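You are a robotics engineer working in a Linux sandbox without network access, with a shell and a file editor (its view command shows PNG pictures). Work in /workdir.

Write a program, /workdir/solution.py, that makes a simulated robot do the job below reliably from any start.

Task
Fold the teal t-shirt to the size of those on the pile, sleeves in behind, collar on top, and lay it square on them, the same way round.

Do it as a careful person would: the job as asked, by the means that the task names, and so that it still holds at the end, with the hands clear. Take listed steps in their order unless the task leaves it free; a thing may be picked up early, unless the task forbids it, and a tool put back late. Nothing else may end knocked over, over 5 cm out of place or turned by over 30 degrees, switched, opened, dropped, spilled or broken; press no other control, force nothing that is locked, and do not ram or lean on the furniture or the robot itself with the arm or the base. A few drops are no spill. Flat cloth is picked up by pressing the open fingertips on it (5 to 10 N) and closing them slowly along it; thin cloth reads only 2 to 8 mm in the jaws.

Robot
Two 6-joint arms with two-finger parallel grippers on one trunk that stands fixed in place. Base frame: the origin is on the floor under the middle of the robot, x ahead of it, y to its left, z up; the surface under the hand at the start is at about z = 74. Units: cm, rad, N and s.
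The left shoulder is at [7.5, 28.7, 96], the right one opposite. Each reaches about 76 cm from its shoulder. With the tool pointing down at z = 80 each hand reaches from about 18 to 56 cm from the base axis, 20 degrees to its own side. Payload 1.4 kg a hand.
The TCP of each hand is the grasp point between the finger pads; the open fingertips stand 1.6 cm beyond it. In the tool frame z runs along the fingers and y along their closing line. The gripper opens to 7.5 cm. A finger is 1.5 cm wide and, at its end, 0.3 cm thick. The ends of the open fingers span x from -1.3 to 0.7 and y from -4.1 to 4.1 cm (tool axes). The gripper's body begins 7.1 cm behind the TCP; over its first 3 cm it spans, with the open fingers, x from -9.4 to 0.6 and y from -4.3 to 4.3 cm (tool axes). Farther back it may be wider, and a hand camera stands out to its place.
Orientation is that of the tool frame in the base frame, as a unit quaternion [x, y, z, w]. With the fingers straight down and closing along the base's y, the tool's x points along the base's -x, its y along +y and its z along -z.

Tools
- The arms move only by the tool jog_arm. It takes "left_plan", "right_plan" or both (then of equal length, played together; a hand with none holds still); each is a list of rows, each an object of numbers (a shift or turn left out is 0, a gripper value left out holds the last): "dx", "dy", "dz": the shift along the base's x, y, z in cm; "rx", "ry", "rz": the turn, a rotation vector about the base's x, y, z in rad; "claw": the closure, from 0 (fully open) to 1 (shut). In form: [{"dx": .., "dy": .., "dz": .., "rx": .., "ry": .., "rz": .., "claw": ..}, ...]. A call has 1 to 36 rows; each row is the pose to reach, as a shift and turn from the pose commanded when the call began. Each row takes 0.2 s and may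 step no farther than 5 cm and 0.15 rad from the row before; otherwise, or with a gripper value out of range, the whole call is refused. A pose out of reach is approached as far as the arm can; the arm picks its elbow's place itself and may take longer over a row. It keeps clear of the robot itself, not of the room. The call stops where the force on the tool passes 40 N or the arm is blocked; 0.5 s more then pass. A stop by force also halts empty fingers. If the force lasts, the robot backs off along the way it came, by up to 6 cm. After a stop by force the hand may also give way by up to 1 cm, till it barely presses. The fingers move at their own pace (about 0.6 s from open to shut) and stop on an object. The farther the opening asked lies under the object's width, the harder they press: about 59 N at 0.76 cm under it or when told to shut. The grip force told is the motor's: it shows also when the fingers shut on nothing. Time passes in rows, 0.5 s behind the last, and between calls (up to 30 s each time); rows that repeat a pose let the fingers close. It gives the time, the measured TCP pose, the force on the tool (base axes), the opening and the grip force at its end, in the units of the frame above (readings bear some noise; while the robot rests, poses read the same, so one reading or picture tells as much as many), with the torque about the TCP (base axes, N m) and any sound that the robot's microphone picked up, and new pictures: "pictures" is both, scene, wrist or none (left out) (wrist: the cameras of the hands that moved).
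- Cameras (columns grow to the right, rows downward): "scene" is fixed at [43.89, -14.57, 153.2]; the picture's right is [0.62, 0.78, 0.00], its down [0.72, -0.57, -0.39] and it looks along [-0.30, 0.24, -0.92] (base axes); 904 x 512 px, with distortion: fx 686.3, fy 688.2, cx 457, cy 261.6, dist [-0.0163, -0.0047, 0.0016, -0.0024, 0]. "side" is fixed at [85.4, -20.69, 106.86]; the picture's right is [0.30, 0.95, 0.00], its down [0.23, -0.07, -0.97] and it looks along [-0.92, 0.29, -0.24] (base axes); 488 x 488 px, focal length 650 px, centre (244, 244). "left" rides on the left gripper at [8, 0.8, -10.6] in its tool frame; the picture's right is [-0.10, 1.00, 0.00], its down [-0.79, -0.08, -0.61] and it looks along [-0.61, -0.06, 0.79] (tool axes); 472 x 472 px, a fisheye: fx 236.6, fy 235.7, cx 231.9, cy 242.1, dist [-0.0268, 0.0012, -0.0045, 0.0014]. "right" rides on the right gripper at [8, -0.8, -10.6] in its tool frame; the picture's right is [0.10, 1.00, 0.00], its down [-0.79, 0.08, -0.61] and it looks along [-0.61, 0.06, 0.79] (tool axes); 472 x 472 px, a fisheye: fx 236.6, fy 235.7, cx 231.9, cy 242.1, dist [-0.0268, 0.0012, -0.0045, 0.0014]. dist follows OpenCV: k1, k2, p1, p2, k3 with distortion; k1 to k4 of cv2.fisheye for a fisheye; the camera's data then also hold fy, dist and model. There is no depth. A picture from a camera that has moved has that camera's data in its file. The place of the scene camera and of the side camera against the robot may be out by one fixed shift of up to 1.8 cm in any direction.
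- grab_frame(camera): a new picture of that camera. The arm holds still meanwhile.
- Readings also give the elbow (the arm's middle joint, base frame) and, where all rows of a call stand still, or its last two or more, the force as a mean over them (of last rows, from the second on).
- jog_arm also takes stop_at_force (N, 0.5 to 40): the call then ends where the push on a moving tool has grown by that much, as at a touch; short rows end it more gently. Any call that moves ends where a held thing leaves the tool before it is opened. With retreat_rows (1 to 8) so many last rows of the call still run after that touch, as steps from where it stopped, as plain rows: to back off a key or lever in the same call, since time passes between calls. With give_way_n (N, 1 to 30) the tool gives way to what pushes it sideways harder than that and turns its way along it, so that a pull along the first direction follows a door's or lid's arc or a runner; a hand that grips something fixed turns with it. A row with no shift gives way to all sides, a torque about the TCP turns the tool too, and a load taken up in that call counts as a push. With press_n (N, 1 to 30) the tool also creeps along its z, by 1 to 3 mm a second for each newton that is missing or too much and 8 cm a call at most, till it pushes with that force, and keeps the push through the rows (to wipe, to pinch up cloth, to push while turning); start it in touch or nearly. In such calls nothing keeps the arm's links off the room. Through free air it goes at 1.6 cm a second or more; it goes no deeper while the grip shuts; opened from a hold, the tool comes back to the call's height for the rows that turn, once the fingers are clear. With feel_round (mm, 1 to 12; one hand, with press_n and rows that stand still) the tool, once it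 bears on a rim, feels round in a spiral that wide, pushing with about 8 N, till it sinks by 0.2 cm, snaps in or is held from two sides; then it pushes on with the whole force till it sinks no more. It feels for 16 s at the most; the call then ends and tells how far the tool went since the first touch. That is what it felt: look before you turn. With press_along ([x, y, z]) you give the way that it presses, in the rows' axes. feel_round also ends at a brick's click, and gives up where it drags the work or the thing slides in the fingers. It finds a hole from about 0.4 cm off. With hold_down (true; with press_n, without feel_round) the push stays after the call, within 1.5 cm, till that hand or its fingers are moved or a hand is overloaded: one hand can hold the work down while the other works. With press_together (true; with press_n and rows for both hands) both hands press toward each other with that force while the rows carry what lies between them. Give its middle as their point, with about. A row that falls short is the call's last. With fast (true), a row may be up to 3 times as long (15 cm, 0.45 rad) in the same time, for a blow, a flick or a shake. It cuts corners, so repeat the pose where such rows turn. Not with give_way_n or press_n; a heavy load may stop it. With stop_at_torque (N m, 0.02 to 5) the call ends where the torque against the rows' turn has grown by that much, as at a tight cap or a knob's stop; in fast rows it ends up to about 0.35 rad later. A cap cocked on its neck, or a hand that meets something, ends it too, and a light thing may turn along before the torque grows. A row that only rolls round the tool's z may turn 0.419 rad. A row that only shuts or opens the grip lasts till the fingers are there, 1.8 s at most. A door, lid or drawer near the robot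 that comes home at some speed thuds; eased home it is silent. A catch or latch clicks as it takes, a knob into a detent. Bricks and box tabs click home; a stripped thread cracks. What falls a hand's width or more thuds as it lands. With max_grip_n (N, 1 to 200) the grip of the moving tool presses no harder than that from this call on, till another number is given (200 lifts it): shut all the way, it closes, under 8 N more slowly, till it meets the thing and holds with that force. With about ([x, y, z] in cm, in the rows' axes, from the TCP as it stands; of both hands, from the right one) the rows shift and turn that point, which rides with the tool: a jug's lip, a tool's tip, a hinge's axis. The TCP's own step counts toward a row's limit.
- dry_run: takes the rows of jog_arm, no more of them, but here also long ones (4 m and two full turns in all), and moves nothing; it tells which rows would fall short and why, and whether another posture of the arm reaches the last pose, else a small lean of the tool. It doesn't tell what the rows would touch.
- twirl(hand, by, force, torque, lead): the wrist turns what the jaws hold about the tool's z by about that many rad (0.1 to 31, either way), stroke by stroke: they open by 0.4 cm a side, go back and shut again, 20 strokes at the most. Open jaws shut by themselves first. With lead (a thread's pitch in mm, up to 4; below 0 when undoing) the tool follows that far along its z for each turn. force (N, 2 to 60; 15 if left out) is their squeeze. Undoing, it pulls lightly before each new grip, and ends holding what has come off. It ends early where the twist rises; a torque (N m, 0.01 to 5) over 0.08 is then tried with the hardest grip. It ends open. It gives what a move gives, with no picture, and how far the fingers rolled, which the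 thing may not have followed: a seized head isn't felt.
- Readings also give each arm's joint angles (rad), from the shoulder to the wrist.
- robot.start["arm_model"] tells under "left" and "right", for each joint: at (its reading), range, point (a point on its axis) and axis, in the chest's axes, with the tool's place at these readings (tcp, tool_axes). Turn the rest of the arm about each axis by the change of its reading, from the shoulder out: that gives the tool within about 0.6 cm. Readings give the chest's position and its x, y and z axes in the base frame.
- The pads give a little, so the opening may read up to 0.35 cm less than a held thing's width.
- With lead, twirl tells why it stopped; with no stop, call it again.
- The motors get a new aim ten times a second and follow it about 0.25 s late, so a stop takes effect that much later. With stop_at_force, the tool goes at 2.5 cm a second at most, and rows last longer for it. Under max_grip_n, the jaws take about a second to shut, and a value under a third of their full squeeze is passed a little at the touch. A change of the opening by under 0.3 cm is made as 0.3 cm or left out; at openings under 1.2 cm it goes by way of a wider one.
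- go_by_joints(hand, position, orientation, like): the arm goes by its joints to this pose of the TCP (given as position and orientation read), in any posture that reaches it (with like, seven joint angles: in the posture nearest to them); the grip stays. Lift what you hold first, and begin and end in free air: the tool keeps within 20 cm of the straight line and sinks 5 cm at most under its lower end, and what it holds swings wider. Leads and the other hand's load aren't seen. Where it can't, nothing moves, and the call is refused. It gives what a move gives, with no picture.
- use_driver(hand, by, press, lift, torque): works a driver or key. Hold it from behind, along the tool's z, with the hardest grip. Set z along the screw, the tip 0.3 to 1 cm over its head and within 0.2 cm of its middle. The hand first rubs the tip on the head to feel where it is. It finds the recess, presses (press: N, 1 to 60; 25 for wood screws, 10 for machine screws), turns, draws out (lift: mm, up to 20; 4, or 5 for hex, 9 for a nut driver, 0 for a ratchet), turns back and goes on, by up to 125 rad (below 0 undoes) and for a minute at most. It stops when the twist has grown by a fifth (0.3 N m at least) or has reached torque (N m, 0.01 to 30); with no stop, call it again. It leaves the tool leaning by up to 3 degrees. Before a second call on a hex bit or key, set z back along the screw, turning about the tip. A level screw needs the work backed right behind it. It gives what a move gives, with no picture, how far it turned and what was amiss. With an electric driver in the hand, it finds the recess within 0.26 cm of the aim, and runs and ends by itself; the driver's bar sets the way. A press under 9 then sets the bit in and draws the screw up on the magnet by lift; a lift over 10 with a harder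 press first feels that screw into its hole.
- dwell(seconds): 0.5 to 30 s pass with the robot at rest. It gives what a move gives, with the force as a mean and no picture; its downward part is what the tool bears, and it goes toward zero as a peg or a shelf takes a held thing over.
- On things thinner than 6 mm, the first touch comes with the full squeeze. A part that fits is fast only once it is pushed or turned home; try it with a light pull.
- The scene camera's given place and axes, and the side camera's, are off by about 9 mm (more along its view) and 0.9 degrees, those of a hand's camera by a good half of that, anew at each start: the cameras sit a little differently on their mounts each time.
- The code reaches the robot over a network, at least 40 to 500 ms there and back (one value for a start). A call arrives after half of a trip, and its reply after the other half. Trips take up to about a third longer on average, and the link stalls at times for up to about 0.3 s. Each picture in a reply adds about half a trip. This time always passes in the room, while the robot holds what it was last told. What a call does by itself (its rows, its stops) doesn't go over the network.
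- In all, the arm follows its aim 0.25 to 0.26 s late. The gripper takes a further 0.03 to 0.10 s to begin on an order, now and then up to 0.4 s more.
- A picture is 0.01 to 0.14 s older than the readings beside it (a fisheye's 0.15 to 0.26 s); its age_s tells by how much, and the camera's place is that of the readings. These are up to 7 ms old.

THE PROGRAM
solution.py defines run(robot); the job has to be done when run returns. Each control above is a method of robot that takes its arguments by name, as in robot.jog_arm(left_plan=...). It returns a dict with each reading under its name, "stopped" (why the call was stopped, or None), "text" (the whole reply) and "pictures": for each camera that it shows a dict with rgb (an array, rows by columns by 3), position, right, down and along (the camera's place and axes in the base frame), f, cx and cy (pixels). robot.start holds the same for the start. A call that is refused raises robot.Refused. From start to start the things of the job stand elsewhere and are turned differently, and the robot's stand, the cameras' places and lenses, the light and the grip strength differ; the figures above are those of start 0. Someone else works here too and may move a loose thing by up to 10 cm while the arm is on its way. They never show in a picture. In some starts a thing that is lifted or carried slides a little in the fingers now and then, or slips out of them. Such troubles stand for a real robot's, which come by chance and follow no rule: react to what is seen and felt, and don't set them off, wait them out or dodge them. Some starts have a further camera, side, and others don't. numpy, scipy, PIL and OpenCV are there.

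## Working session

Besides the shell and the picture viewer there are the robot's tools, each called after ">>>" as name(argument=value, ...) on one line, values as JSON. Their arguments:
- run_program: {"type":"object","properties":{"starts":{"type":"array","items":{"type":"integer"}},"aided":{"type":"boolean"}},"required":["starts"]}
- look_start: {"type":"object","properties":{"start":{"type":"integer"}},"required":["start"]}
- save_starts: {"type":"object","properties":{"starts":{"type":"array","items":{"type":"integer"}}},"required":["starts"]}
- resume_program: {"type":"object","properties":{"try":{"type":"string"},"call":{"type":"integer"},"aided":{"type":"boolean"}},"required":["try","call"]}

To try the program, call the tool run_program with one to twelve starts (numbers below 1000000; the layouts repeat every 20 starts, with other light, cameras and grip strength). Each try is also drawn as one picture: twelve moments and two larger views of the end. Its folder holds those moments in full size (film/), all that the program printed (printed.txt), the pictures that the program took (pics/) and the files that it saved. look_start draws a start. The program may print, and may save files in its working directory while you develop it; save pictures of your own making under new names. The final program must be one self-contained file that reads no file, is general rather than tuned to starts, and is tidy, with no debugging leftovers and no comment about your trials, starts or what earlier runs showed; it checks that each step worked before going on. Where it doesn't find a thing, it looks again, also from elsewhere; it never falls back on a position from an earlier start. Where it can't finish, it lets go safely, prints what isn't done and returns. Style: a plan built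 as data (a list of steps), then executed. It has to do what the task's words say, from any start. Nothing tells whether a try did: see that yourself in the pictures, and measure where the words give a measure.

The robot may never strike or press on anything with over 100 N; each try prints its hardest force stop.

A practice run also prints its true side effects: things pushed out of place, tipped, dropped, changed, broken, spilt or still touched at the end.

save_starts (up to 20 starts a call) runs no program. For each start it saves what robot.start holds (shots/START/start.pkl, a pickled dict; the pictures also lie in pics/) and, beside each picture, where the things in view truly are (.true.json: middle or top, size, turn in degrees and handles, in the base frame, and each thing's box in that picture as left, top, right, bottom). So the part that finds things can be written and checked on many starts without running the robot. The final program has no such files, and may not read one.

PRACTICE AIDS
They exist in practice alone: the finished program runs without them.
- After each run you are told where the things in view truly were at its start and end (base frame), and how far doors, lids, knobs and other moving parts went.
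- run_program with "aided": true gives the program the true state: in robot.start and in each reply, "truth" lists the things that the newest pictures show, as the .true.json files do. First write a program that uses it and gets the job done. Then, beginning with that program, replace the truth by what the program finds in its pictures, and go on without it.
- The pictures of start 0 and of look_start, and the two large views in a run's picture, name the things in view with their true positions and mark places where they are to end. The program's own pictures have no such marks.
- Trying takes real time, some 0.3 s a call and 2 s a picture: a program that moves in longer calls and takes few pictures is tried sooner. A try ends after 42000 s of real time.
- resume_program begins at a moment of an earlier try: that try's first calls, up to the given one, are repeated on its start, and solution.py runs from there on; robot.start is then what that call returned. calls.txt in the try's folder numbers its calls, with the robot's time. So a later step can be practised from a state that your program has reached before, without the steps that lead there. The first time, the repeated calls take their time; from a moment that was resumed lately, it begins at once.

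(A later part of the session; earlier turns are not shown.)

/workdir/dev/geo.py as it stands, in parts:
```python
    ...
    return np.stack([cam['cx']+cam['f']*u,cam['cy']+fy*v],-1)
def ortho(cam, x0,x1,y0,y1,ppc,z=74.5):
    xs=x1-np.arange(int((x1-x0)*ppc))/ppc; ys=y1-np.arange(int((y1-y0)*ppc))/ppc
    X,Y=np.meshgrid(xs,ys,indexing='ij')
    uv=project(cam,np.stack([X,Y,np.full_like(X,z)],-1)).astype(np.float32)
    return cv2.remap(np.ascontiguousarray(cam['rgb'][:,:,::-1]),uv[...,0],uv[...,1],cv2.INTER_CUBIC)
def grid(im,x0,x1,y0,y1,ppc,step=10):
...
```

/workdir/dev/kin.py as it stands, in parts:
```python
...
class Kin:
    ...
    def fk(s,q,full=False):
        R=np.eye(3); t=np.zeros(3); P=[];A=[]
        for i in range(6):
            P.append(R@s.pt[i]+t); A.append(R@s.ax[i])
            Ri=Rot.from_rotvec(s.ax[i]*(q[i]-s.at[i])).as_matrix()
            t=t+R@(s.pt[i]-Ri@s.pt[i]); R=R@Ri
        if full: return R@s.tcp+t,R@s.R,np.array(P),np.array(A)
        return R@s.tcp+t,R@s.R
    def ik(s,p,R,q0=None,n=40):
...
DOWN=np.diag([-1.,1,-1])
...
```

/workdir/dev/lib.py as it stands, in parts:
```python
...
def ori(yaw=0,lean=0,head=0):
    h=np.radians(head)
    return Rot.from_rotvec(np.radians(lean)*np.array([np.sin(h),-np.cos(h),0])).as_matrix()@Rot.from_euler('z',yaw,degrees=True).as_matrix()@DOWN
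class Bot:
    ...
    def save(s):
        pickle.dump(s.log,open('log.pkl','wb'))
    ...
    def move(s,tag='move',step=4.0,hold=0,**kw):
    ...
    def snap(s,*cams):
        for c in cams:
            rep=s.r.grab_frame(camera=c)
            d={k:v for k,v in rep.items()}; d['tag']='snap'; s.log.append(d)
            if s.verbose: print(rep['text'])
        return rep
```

View /workdir/runs/003_start18/film.png

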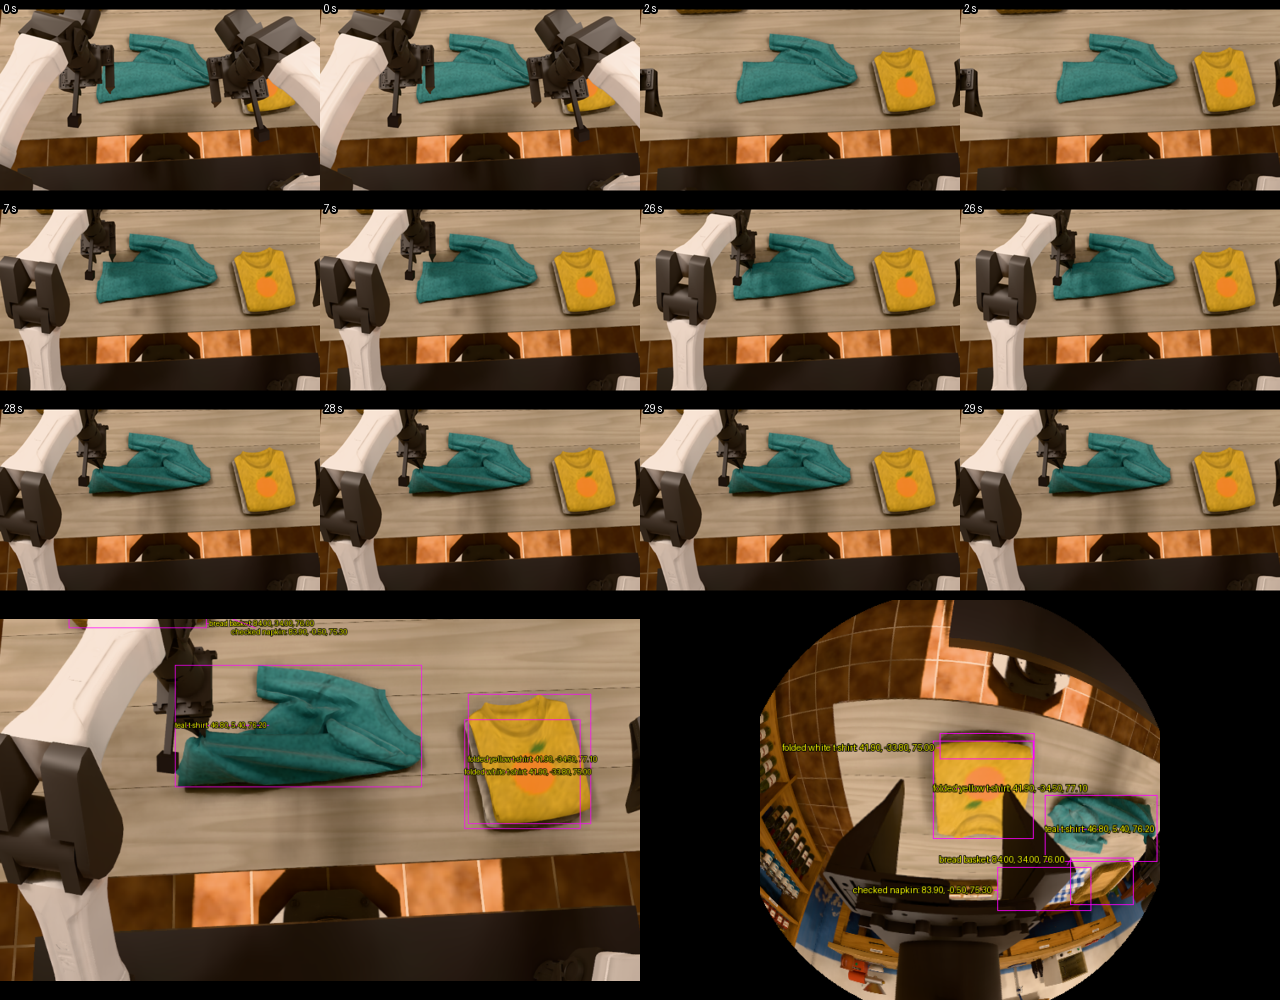

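```bash
cd /workdir; cat > dev/tile.py <<'E'
import sys, cv2, numpy as np
# tile.py out cols height files...
out,cols,H=sys.argv[1],int(sys.argv[2]),int(sys.argv[3]); ims=[]
for f in sys.argv[4:]:
    im=cv2.imread(f); im=cv2.resize(im,(int(im.shape[1]*H/im.shape[0]),H),interpolation=cv2.INTER_AREA if H<im.shape[0] else cv2.INTER_CUBIC)
    cv2.putText(im,f.split('/')[-1][:-4],(3,14),0,0.5,(0,255,255),1); ims.append(im)
rows=[np.hstack(ims[i:i+cols]) for i in range(0,len(ims),cols)]
W=max(r.shape[1] for r in rows)
cv2.imwrite(out,np.vstack([np.pad(r,((0,0),(0,W-r.shape[1]),(0,0))) for r in rows]),[1,88])
E
P=runs/003_start18/pics; python3 dev/tile.py view/a.jpg 3 560 $P/003_left.png $P/004_left.png $P/005_left.png $P/006_left.png $P/007_side.png $P/001_right.png; python3 -c "
import pickle
L=pickle.load(open('runs/003_start18/log.pkl','rb'))
print(L[1].keys(), L[1]['pictures'].keys()); print(L[1]['text'][:300]); print(L[0].keys()); print(L[-2]['truth'])"
```

```text
dict_keys(['stopped', 'text', 'taken', 'truth', 'pictures', 'tag']) dict_keys(['side'])
taken
dict_keys(['stopped', 'text', 'time_s', 'left_position', 'left_orientation', 'left_wrist_force', 'left_mean force', 'left_ft_torque', 'left_grip_width', 'left_grasp_force', 'left_joint angles', 'left_elbow', 'right_position', 'right_orientation', 'right_wrist_force', 'right_mean force', 'right_ft_torque', 'right_grip_width', 'right_grasp_force', 'right_joint angles', 'right_elbow', "left joints allow a turn about the tool's z of", "right joints allow a turn about the tool's z of", 'chest position', 'chest axes', 'truth', 'tag', 'cmd', 'pictures'])
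[{'name': 'teal t-shirt', 'centre': [46.8, 5.4, 76.2], 'corners': [[43.1, -16.1, 75.6], [56.6, -10.9, 74.2], [61.5, 12.0, 75.6], [39.6, 26.1, 75.7]], 'top_z': 86.6, 'own_corners': [[48.0, 20.2, 85.3], [47.0, 19.6, 74.2], [60.5, 10.9, 74.8], [50.5, -3.2, 74.7]], 'lies_open': 0.42, 'neck': [51.2, -12.7, 74.2]}, {'name': 'folded yellow t-shirt', 'centre': [41.9, -34.5, 77.1], 'size': [18.9, 22.9, 2.1], 'yaw': -84.0, 'tilt': 0, 'foot_top_z': [76.1, 78.2]}, {'name': 'folded white t-shirt', 'centre': [41.9, -33.8, 75.0], 'size': [18.9, 22.9, 2.1], 'yaw': -86.0, 'tilt': 0, 'foot_top_z': [73.8, 76.2]}, {'name': 'bread basket', 'centre': [84.0, 34.0, 76.0], 'size': [25.0, 25.0, 4.0], 'yaw': 90.0, 'tilt': 0, 'foot_top_z': [74.0, 78.0]}, {'name': 'checked napkin', 'centre': [83.9, -0.5, 75.3], 'corners': [[89.2, -18.6, 74.0], [98.1, 14.2, 74.0], [72.3, 17.0, 74.0], [73.0, -17.0, 74.0]], 'top_z': 78.0, 'own_corners': [[98.1, 14.2, 74.0], [72.3, 17.0, 74.0], [73.0, -17.0, 74.0], [89.2, -18.6, 74.0]], 'lies_open': 0.65}]
```

View /workdir/view/a.jpg

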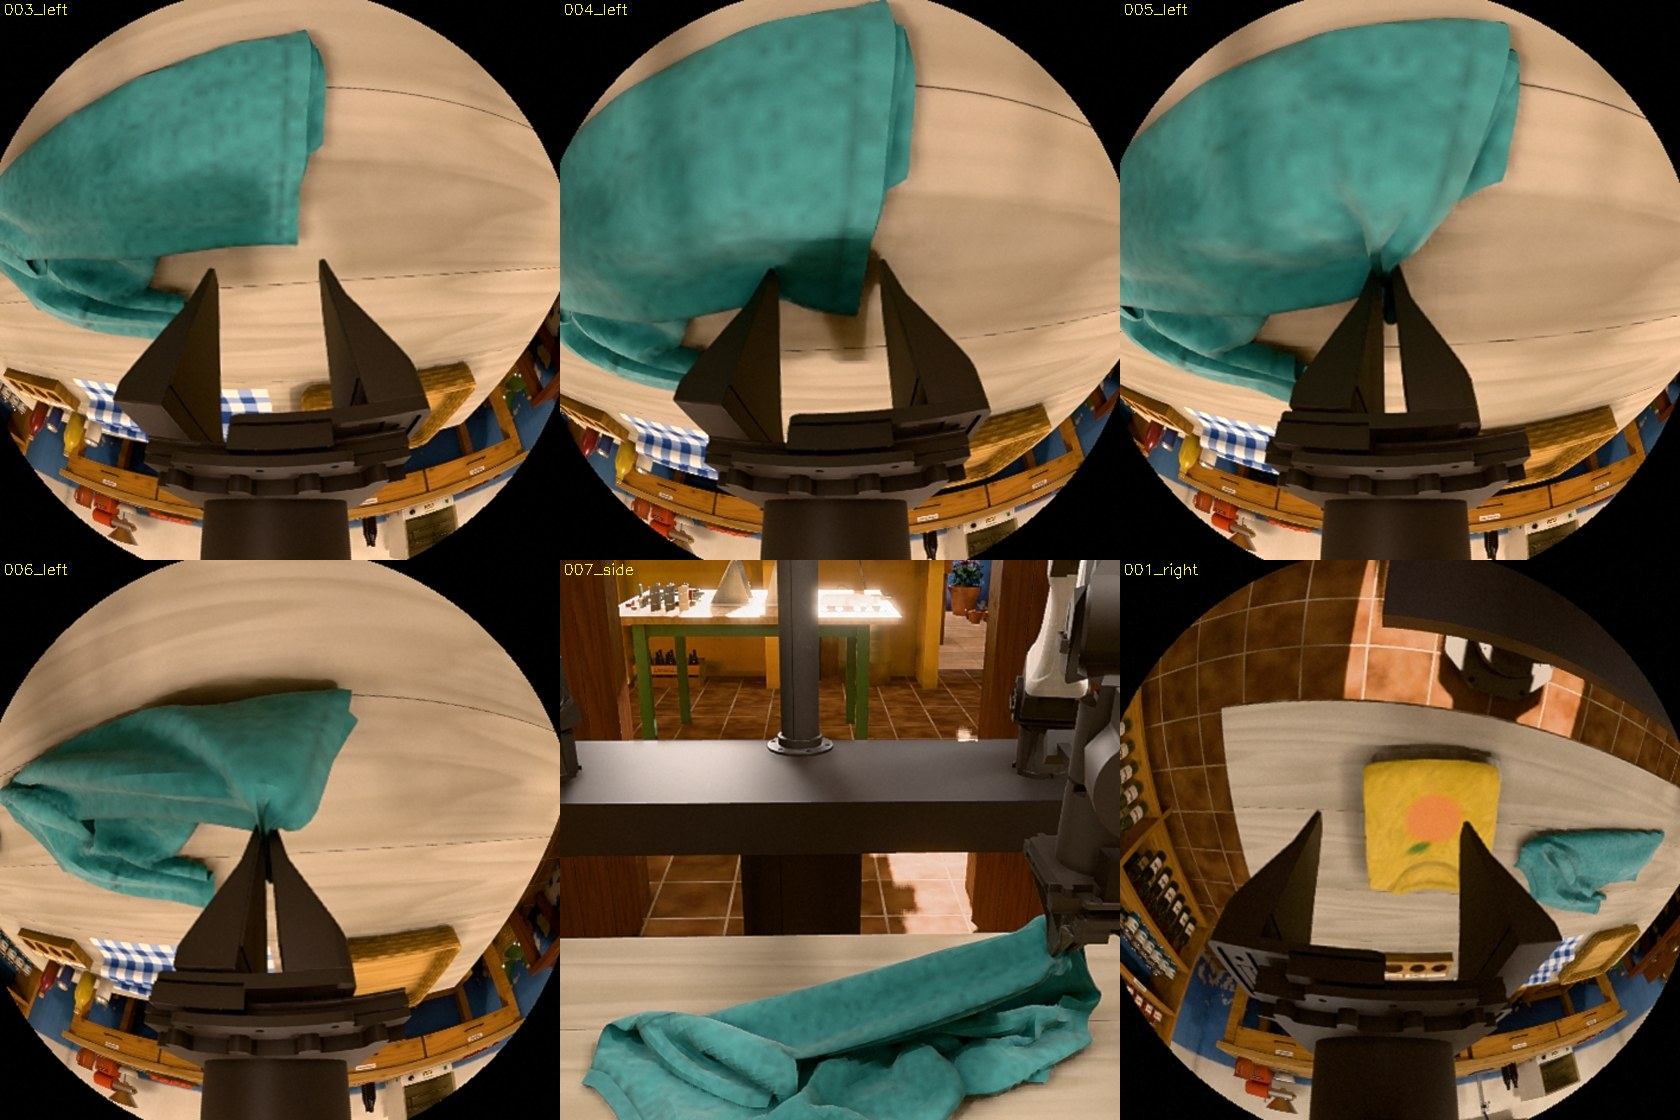

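```bash
cd /workdir; cat >> dev/lib.py <<'E'
def thing(rep,name='teal t-shirt'):
    for t in rep.get('truth',[]):
        if t['name']==name: return t
def frame16(rep):
    t=thing(rep); a=np.array([33.4,-14.4]); b=np.array([38.2,20.4]); A=np.array(t['neck'][:2]); B=np.array(t['own_corners'][0][:2])
    ang=np.arctan2(*(B-A)[::-1])-np.arctan2(*(b-a)[::-1]); c,s=np.cos(ang),np.sin(ang)
    return (lambda x,y: A+np.array([[c,-s],[s,c]])@(np.array([x,y])-a)), np.degrees(ang)
def P(xy,z): return np.array([xy[0],xy[1],z],float)
def tell(b,tag=''):
    t=thing(b.last)
    if t: print('   TRUTH',tag,t['own_corners'],t['neck'],t['lies_open'],t['top_z'])
E
cat > dev/e2.py <<'E'
def run(robot):
    b=Bot(robot)
    try:
        T,ang=frame16(robot.start); far=thing(robot.start)['centre'][0]>40
        gl=T(37.2,18.0); gr=T(25.5,-16.3)
        RL=ori(-90+ang-8); RR=ori(90+ang)
        b.move('over',left=(P(gl,82),RL,0.33),right=(P(gr,82),RR,0.25),hold=1,pictures='both')
        b.move('pinch',left=[(P(gl,76.5),),(P(gl,73.8),),(None,)]+[(None,None,c) for c in (0.5,0.65,0.8,1,1)],right=[(P(gr,76.5),),(P(gr,73.8),),(None,)]+[(None,None,c) for c in (0.45,0.62,0.8,1,1)],step=2,pictures='both')
        xf=28 if far else 25; yl,yr=19.5,-19.5
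        x0=xf+27
        b.move('lift',left=[(P(gl,84),),((x0-8,yl,100),ori(-90,25,0)),((x0,yl,114),ori(-90,50,0))],right=[(P(gr,84),),((x0-8,yr,98),ori(90,25,0)),((x0,yr,110),ori(90,50,0))],hold=2,pictures='both'); tell(b)
        b.snap('side')
        b.move('lay',left=[((x0-2,yl,107),ori(-90,40,0)),((xf+8,yl,92),ori(-90,10,0)),((xf-2,yl,82),ori(-90))],right=[((x0-2,yr,103),ori(90,40,0)),((xf+8,yr,88),ori(90,10,0)),((xf,yr,77.5),ori(90))],step=3,pictures='both'); tell(b)
        b.move('fold',left=[((xf+3,yl,82),),((xf+6,yl,77.5),),(None,None,0.5),(None,),((xf+6,yl,88),)],right=[(None,),(None,),(None,None,0.4),(None,),((xf,yr,88),)],step=3,pictures='both'); tell(b)
        b.move('park',left=((32,40,97),ori(-60),0),right=((32,-40,97),ori(60),0),step=5,pictures='both'); tell(b)
        b.snap('side')
    finally:
        b.save()
E
cat dev/lib.py dev/e2.py > solution.py
```

```text
(no output)
```

>>> run_program(starts=[18,16], aided=true)

```text
start 18: the program ran to its end; ended at 24 s after 8 calls; force stops 0; side effects: none; picture: runs/004_start18/film.png
truly, at the start (base frame, cm): teal t-shirt middle [46.9, 3.5, 75.2], its own corners (two of the hem, then the upper outer ends) [[50.9, 21.6, 75.1], [47.0, 18.0, 74.2], [60.2, 10.7, 74.8], [50.2, -5.7, 74.6]], the middle of its top edge [51.6, -13.6, 74.2], 47% lying open; folded yellow t-shirt middle [41.9, -34.5, 77.1], turned -84.0 degrees; folded white t-shirt middle [41.9, -33.8, 75.0], turned -86.0 degrees
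truly, at the end (base frame, cm): teal t-shirt middle [38.1, -2.7, 74.7], its own corners (two of the hem, then the upper outer ends) [[35.3, 19.9, 75.1], [53.1, 17.8, 74.2], [57.0, -14.1, 74.1], [35.9, -11.0, 74.7]], the middle of its top edge [33.2, -21.8, 74.2], 74% lying open; folded yellow t-shirt middle [41.9, -34.5, 77.1], turned -84.0 degrees; folded white t-shirt middle [41.9, -33.8, 75.0], turned -86.0 degrees
[over] t=3.5 real=11 stop=None
    l p=[49.61, 19.51, 82.83] err=[-0.68, 0.51, 0.83] F=[-4.7, 1.6, 0.4] w=5.19 g=0.0
    r p=[42.97, -16.62, 82.4] err=[-1.12, 0.09, 0.4] F=[-3.0, -0.9, 0.4] w=5.6 g=0.0
[pinch] t=8.9 real=85 stop=None
    l p=[50.49, 19.11, 75.87] err=[0.2, 0.11, 2.07] F=[0.1, 0.3, 5.7] w=0.29 g=51.9
    r p=[45.57, -15.9, 75.78] err=[1.48, 0.81, 1.98] F=[0.2, 0.9, 7.8] w=0.41 g=51.9
[lift] t=13.1 real=163 stop=None
    l p=[53.82, 19.15, 113.14] err=[-1.18, -0.35, -0.86] F=[-3.1, 1.8, -2.2] w=0.29 g=51.7
    r p=[54.23, -18.95, 107.27] err=[-0.77, 0.55, -2.73] F=[-1.3, 0.3, -2.4] w=0.41 g=51.8
   TRUTH  [[54.3, 20.5, 112.6], [55.7, 19.2, 82.7], [57.9, -13.8, 75.3], [60.5, -10.4, 101.3]] [56.9, -20.0, 101.1] 0.16 112.7
[lay] t=18.0 real=260 stop=None
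    l p=[26.72, 19.24, 82.39] err=[0.72, -0.26, 0.39] F=[1.7, -1.3, 0.9] w=0.26 g=52.0
    r p=[28.66, -19.06, 78.19] err=[0.66, 0.44, 0.69] F=[0.0, 1.0, 1.0] w=0.38 g=51.9
   TRUTH  [[26.9, 21.0, 81.7], [53.2, 17.8, 74.2], [57.0, -14.1, 74.1], [35.7, -10.9, 74.5]] [32.9, -21.3, 74.2] 0.74 81.9
[fold] t=21.4 real=320 stop=None
    l p=[34.04, 19.35, 87.05] err=[0.04, -0.15, -0.95] F=[0.2, -0.1, -1.9] w=3.77 g=0.0
    r p=[28.39, -19.49, 87.0] err=[0.39, 0.01, -1.0] F=[-0.8, -0.5, -1.1] w=4.47 g=0.0
   TRUTH  [[35.3, 19.9, 75.1], [53.1, 17.8, 74.2], [57.0, -14.1, 74.1], [35.9, -11.0, 74.7]] [33.2, -21.8, 74.2] 0.74 78.0
[park] t=23.6 real=329 stop=None
    l p=[32.44, 40.22, 96.63] err=[0.44, 0.22, -0.37] F=[-1.5, 1.0, -1.0] w=7.51 g=0.0
    r p=[32.37, -40.46, 97.06] err=[0.37, -0.46, 0.06] F=[-3.3, 0.3, -1.0] w=7.51 g=0.0
   TRUTH  [[35.3, 19.9, 75.1], [53.1, 17.8, 74.2], [57.0, -14.1, 74.1], [35.9, -11.0, 74.7]] [33.2, -21.8, 74.2] 0.74 78.0

start 16: the program ran to its end; ended at 28 s after 8 calls; force stops 0; side effects: none; picture: runs/004_start16/film.png
truly, at the start (base frame, cm): teal t-shirt middle [31.4, 3.2, 75.2], its own corners (two of the hem, then the upper outer ends) [[38.2, 20.4, 75.1], [33.8, 17.5, 74.2], [45.7, 8.2, 74.8], [33.2, -6.4, 74.6]], the middle of its top edge [33.4, -14.4, 74.2], 47% lying open; folded yellow t-shirt middle [38.2, -41.2, 77.1], turned -76.0 degrees; folded white t-shirt middle [38.0, -40.3, 75.0], turned -78.0 degrees; wooden cruet stand middle [63.6, -34.0, 75.3], turned 90.0 degrees; checked napkin middle [68.9, -0.5, 75.3], its own corners [[83.1, 14.2, 74.0], [57.3, 17.0, 74.0], [58.0, -17.0, 74.0], [74.2, -18.6, 74.0]], 65% lying open
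truly, at the end (base frame, cm): teal t-shirt middle [36.1, -1.2, 74.7], its own corners (two of the hem, then the upper outer ends) [[32.5, 21.7, 75.7], [49.8, 20.1, 74.2], [55.0, -12.1, 74.1], [34.5, -9.9, 74.7]], the middle of its top edge [31.9, -20.6, 74.2], 73% lying open; folded yellow t-shirt middle [38.2, -41.2, 77.1], turned -76.0 degrees; folded white t-shirt middle [38.0, -40.3, 75.0], turned -78.0 degrees; wooden cruet stand middle [63.6, -34.0, 75.3], turned 90.0 degrees; bread basket middle [69.0, 34.0, 76.0], turned 90.0 degrees
[over] t=3.6 real=10 stop=None
    l p=[37.55, 18.12, 82.77] err=[0.35, 0.12, 0.77] F=[-0.2, -0.3, 1.5] w=5.2 g=0.1
    r p=[25.06, -16.58, 81.71] err=[-0.44, -0.28, -0.29] F=[2.1, 1.5, -0.3] w=5.6 g=0.1
[pinch] t=13.0 real=175 stop=None
    l p=[36.82, 18.42, 75.76] err=[-0.38, 0.42, 1.96] F=[-2.9, 0.3, 14.5] w=0.45 g=12.5
    r p=[26.67, -16.47, 75.61] err=[1.17, -0.17, 1.81] F=[-0.9, 0.0, 16.2] w=0.49 g=8.7
[lift] t=17.2 real=251 stop=None
    l p=[51.23, 19.14, 112.81] err=[-0.77, -0.36, -1.19] F=[-2.6, 1.1, -2.0] w=0.39 g=8.1
    r p=[51.03, -19.1, 108.85] err=[-0.97, 0.4, -1.15] F=[-1.6, -0.5, -2.4] w=0.45 g=5.8
   TRUTH  [[51.9, 20.8, 111.8], [52.9, 20.2, 82.6], [56.1, -12.9, 75.3], [57.5, -10.4, 100.5]] [53.6, -19.3, 101.0] 0.18 112.1
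[lay] t=21.9 real=324 stop=None
    l p=[23.59, 19.41, 82.56] err=[0.59, -0.09, 0.56] F=[1.0, -0.9, 1.1] w=0.36 g=8.2
    r p=[25.86, -19.27, 78.07] err=[0.86, 0.23, 0.57] F=[-0.2, 0.6, 1.8] w=0.44 g=5.8
   TRUTH  [[24.0, 21.8, 81.8], [49.8, 20.1, 74.2], [55.0, -12.1, 74.1], [34.4, -10.0, 74.6]] [31.9, -20.6, 74.5] 0.75 82.6
[fold] t=25.4 real=367 stop=None
    l p=[31.38, 19.4, 87.12] err=[0.38, -0.1, -0.88] F=[-0.2, 0.1, -1.7] w=3.77 g=0.1
    r p=[25.79, -19.27, 87.13] err=[0.79, 0.23, -0.87] F=[0.9, -0.6, -1.7] w=4.45 g=0.1
   TRUTH  [[32.5, 21.7, 75.7], [49.8, 20.1, 74.2], [55.0, -12.1, 74.1], [34.5, -9.9, 74.7]] [31.9, -20.6, 74.2] 0.73 78.3
[park] t=27.4 real=373 stop=None
    l p=[32.06, 40.48, 97.03] err=[0.06, 0.48, 0.03] F=[-2.0, -0.3, -1.7] w=7.46 g=0.1
    r p=[32.55, -40.25, 97.01] err=[0.55, -0.25, 0.01] F=[-2.5, 0.2, -1.0] w=7.5 g=0.0
   TRUTH  [[32.5, 21.7, 75.7], [49.8, 20.1, 74.2], [55.0, -12.1, 74.1], [34.5, -9.9, 74.7]] [31.9, -20.6, 74.2] 0.73 78.3
```

```bash
cd /workdir; ls runs; ls -l --time-style=full-iso runs/*/pics/001_scene.png runs/*/log.pkl
```

```text
002_start1
003_start18
004_start16
004_start18
-rw-r--r-- 1 agent agent 11018325 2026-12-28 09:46:18.281456569 +0000 runs/003_start18/log.pkl
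-rw-r--r-- 1 agent agent   687327 1970-01-01 00:00:00.000000000 +0000 runs/003_start18/pics/001_scene.png
-rw-r--r-- 1 agent agent 17815050 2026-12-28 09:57:35.337488936 +0000 runs/004_start16/log.pkl
-rw-r--r-- 1 agent agent   582041 1970-01-01 00:00:00.000000000 +0000 runs/004_start16/pics/001_scene.png
-rw-r--r-- 1 agent agent 17811774 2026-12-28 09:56:54.181486969 +0000 runs/004_start18/log.pkl
-rw-r--r-- 1 agent agent   706018 1970-01-01 00:00:00.000000000 +0000 runs/004_start18/pics/001_scene.png
```

```bash
cd /workdir; P=runs/004_start18/pics; Q=runs/004_start16/pics; ls $P | grep png | tr '\n' ' '; python3 dev/tile.py view/a.jpg 3 400 $P/002_left.png $P/002_right.png $P/003_scene.png $P/004_side.png $P/008_side.png $P/005_scene.png $Q/004_side.png $Q/008_side.png $Q/005_scene.png; python3 dev/tile.py view/b.jpg 2 512 $P/007_scene.png $Q/007_scene.png
```

```text
000_left.png 000_right.png 000_scene.png 000_side.png 001_left.png 001_right.png 001_scene.png 002_left.png 002_right.png 002_scene.png 003_left.png 003_right.png 003_scene.png 004_side.png 005_left.png 005_right.png 005_scene.png 006_left.png 006_right.png 006_scene.png 007_left.png 007_right.png 007_scene.png 008_side.png 
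```

View /workdir/view/a.jpg

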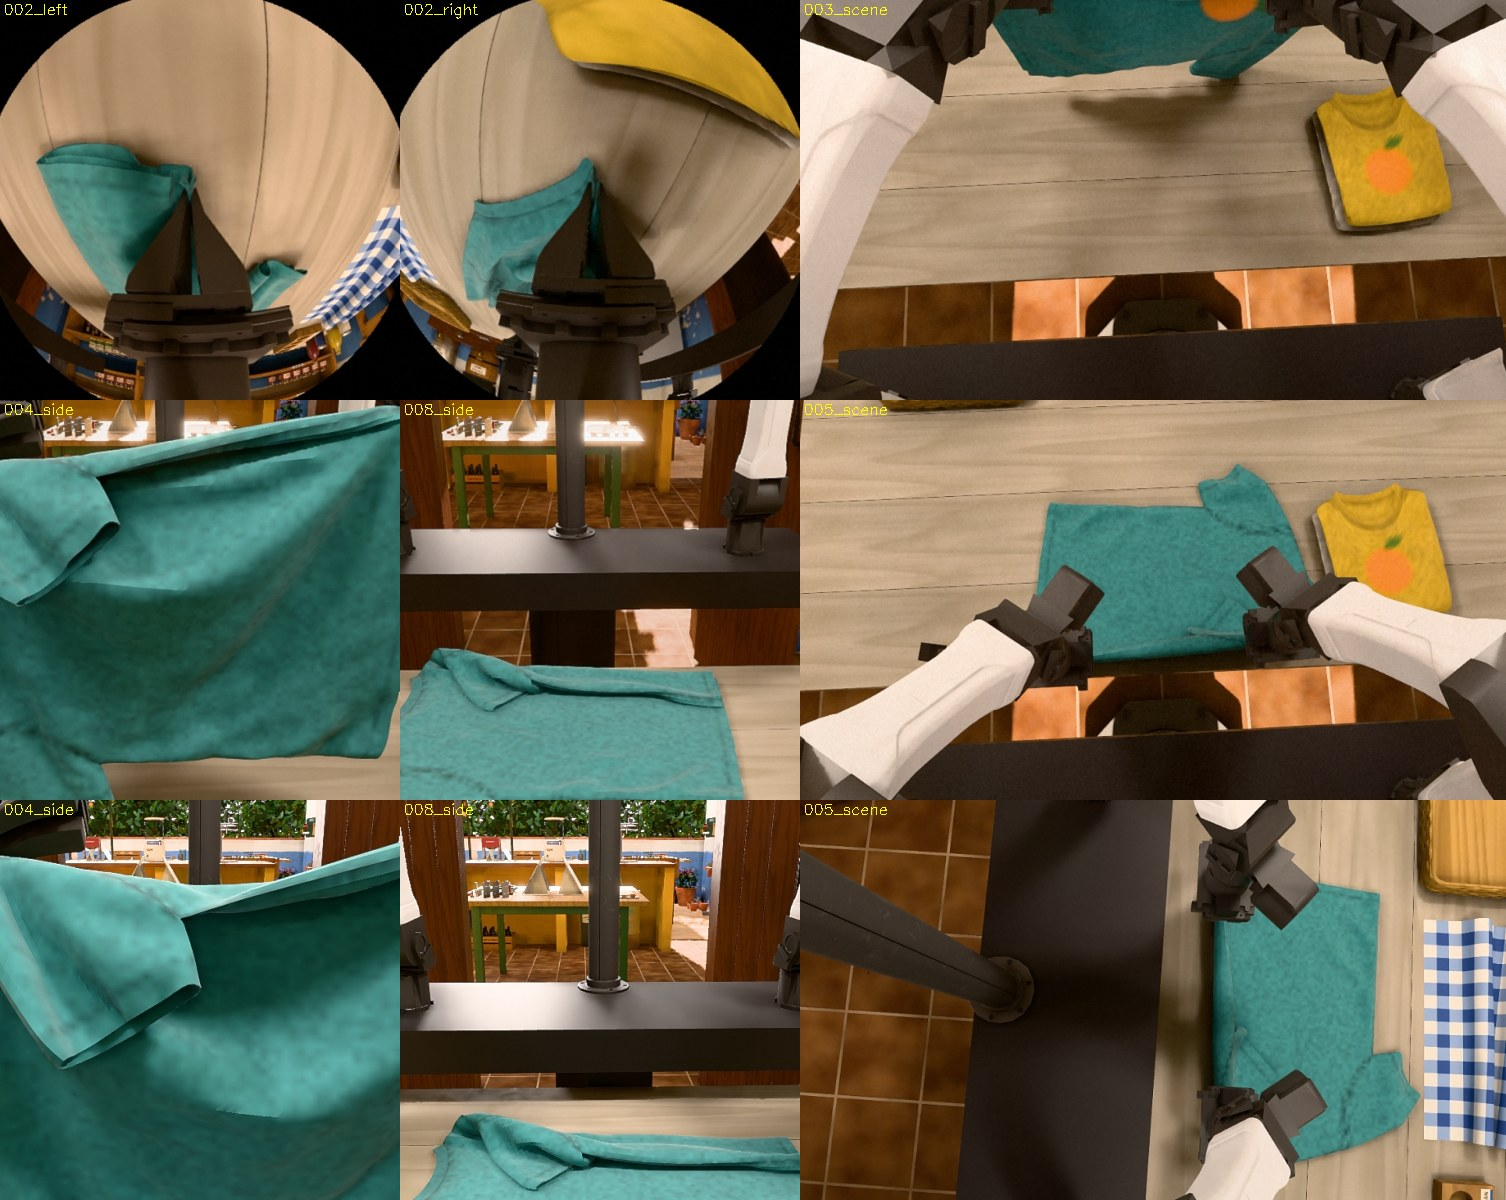

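View /workdir/view/b.jpg

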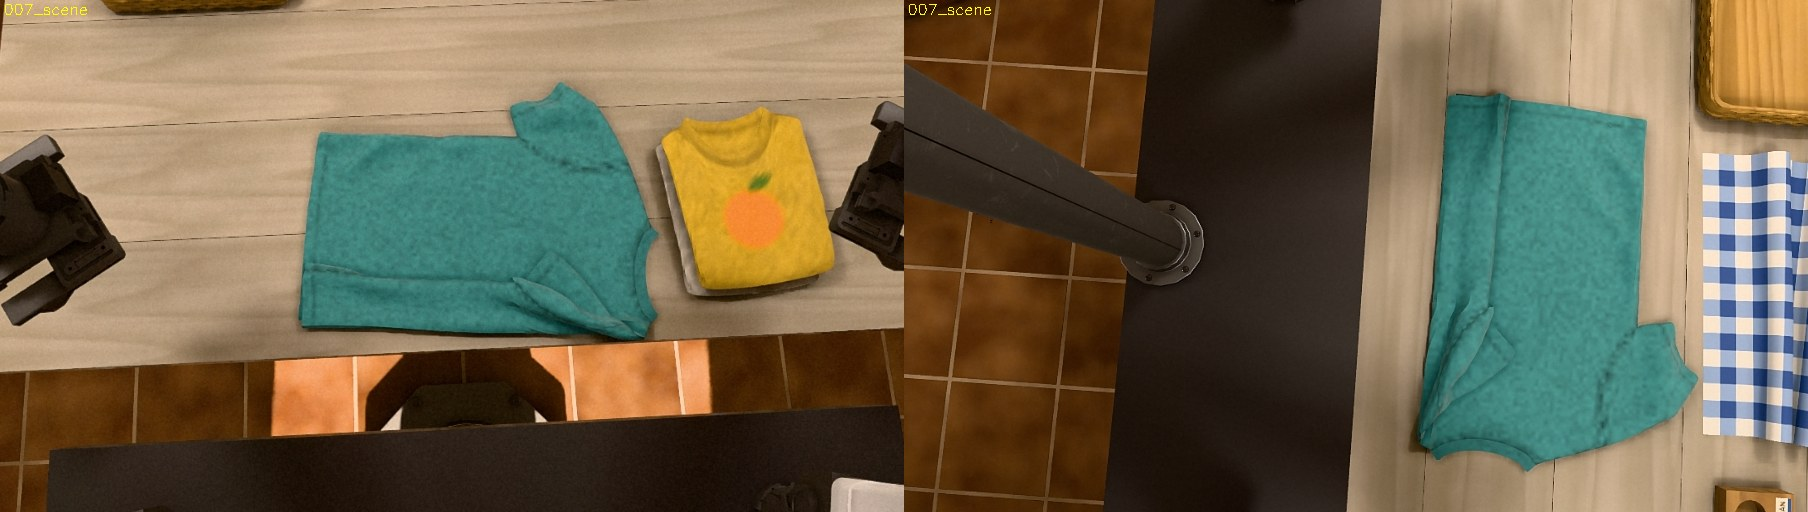

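```bash
cd /workdir; cat > dev/ov.py <<'E'
import sys; sys.path.insert(0,'dev')
from geo import *
# ov.py out "x0,x1,y0,y1,ppc,z" cols run:idx:cam ...
out=sys.argv[1]; a=list(map(float,sys.argv[2].split(','))); B=a[:5]; z=a[5]; cols=int(sys.argv[3]); ims=[]
for s in sys.argv[4:]:
    run,idx,cam=s.split(':')
    import glob
    d=glob.glob(f'runs/{run}*')[0]
    c=json.load(open(f'{d}/pics/{int(idx):03d}_{cam}.json')); c['rgb']=cv2.imread(f'{d}/pics/{int(idx):03d}_{cam}.png')[:,:,::-1]
    im=ortho(c,*B,z=z); im=np.clip((im/255.)**0.8*255*1.1,0,255).astype(np.uint8); im=grid(im,*B,step=5)
    cv2.putText(im,s,(30,14),0,0.5,(255,0,0),1); ims.append(im)
while len(ims)%cols: ims.append(np.zeros_like(ims[0]))
cv2.imwrite(out,np.vstack([np.hstack(ims[i:i+cols]) for i in range(0,len(ims),cols)]),[1,88])
E
python3 dev/ov.py view/a.jpg 20,64,-28,26,16,74.6 2 004_start18:7:scene 004_start16:7:scene 004_start18:7:right 004_start18:7:left
```

```text
(no output)
```

View /workdir/view/a.jpg

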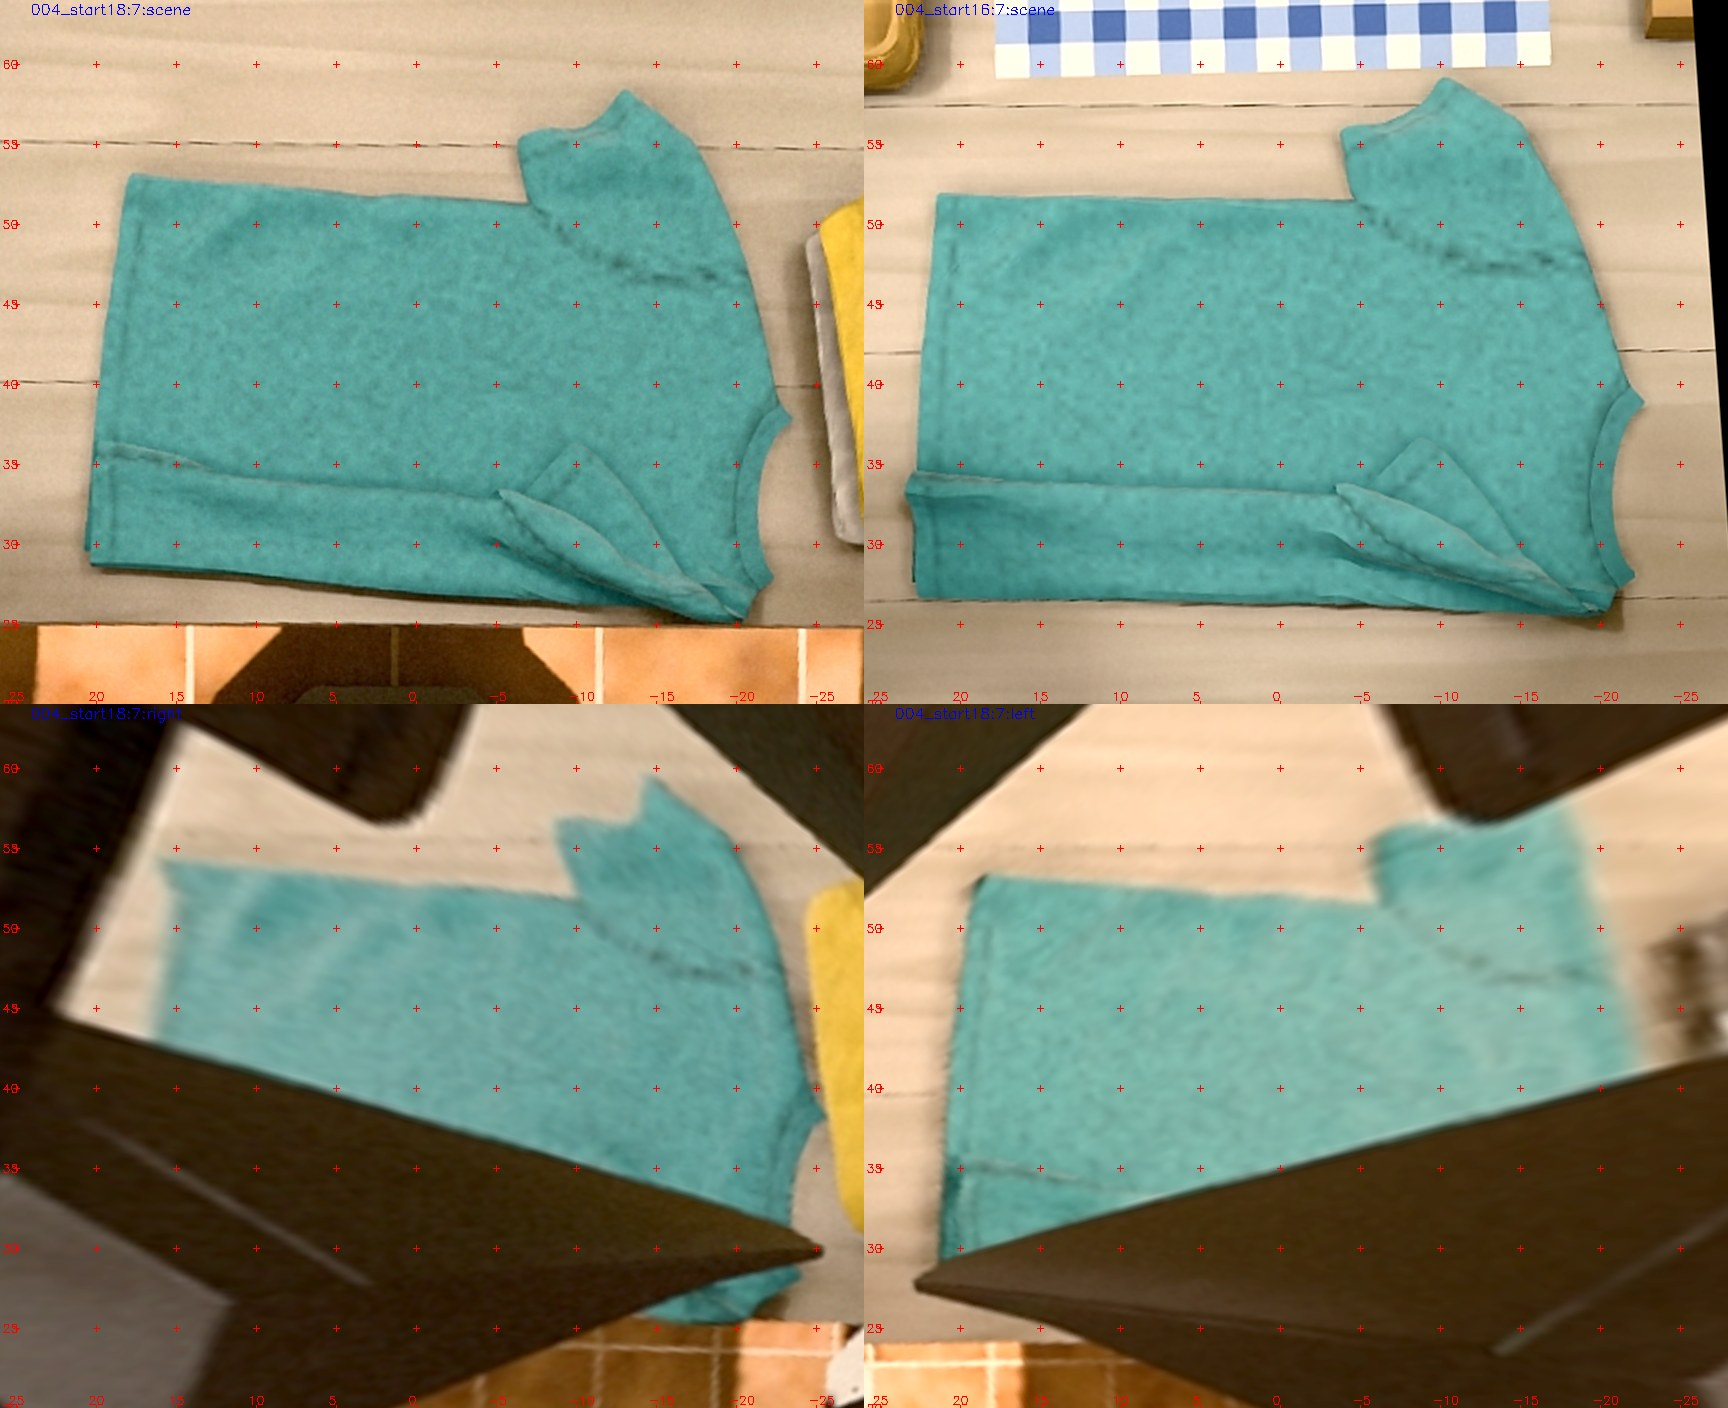

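```bash
cd /workdir; cat > dev/r1.py <<'E'
import sys; sys.path.insert(0,'dev')
from kin import *
s=pickle.load(open('shots/0/start.pkl','rb'))
K={h:Kin(s['arm_model'][h]) for h in ('left','right')}
def o2(yaw,pitch,roll=0):
    return Rot.from_euler('z',yaw,degrees=True).as_matrix()@Rot.from_euler('y',-pitch,degrees=True).as_matrix()@Rot.from_euler('x',roll,degrees=True).as_matrix()@DOWN
for y in (-20,-12,-4):
  print('right y',y)
  for yaw in (30,60,75,90,110,130,-60):
    out=[]
    for pitch in (0,15,30,45):
        best=None
        for x in np.arange(44,72,1.0):
            q,e=K['right'].ik(np.array([x,y,75.]),o2(yaw,pitch),np.array([0.3,1.0,1.2,1.0,1.57,0]))
            if e<0.1 and q[2]>0.5: best=x
        out.append(best)
    print('  yaw',yaw,out)
for q2 in (0.04,0.2,0.4,0.6,0.8): 
    p,R,P,A=K['right'].fk(np.array([0,1.0,q2,1.0,1.57,0]),True); print(q2,np.linalg.norm(P[3]-P[1]))
E
python3 dev/r1.py
```

```text
right y -20
  yaw 30 [np.float64(53.0), np.float64(60.0), np.float64(66.0), np.float64(71.0)]
  yaw 60 [np.float64(55.0), np.float64(59.0), np.float64(63.0), np.float64(66.0)]
  yaw 75 [np.float64(56.0), np.float64(59.0), np.float64(61.0), np.float64(63.0)]
  yaw 90 [np.float64(57.0), np.float64(58.0), np.float64(59.0), np.float64(59.0)]
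  yaw 110 [np.float64(58.0), np.float64(57.0), np.float64(56.0), np.float64(54.0)]
  yaw 130 [np.float64(60.0), np.float64(50.0), None, None]
  yaw -60 [np.float64(56.0), np.float64(58.0), np.float64(60.0), np.float64(62.0)]
right y -12
  yaw 30 [np.float64(51.0), np.float64(57.0), np.float64(64.0), np.float64(70.0)]
  yaw 60 [np.float64(52.0), np.float64(57.0), np.float64(62.0), np.float64(66.0)]
  yaw 75 [np.float64(53.0), np.float64(57.0), np.float64(60.0), np.float64(63.0)]
  yaw 90 [np.float64(54.0), np.float64(56.0), np.float64(58.0), np.float64(59.0)]
  yaw 110 [np.float64(55.0), np.float64(55.0), np.float64(55.0), np.float64(54.0)]
  yaw 130 [np.float64(57.0), np.float64(55.0), np.float64(52.0), None]
  yaw -60 [np.float64(54.0), np.float64(56.0), np.float64(57.0), np.float64(57.0)]
right y -4
  yaw 30 [np.float64(47.0), np.float64(54.0), np.float64(61.0), np.float64(67.0)]
  yaw 60 [np.float64(47.0), np.float64(54.0), np.float64(59.0), np.float64(64.0)]
  yaw 75 [np.float64(48.0), np.float64(53.0), np.float64(58.0), np.float64(62.0)]
  yaw 90 [np.float64(49.0), np.float64(53.0), np.float64(56.0), np.float64(58.0)]
  yaw 110 [np.float64(51.0), np.float64(52.0), np.float64(53.0), np.float64(53.0)]
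  yaw 130 [np.float64(53.0), np.float64(51.0), np.float64(50.0), np.float64(47.0)]
  yaw -60 [np.float64(52.0), np.float64(52.0), np.float64(51.0), np.float64(49.0)]
0.04 51.36598688211113
0.2 51.61333745003307
0.4 51.45851245008955
0.6 50.78980425969058
0.8 49.61390540226275
```

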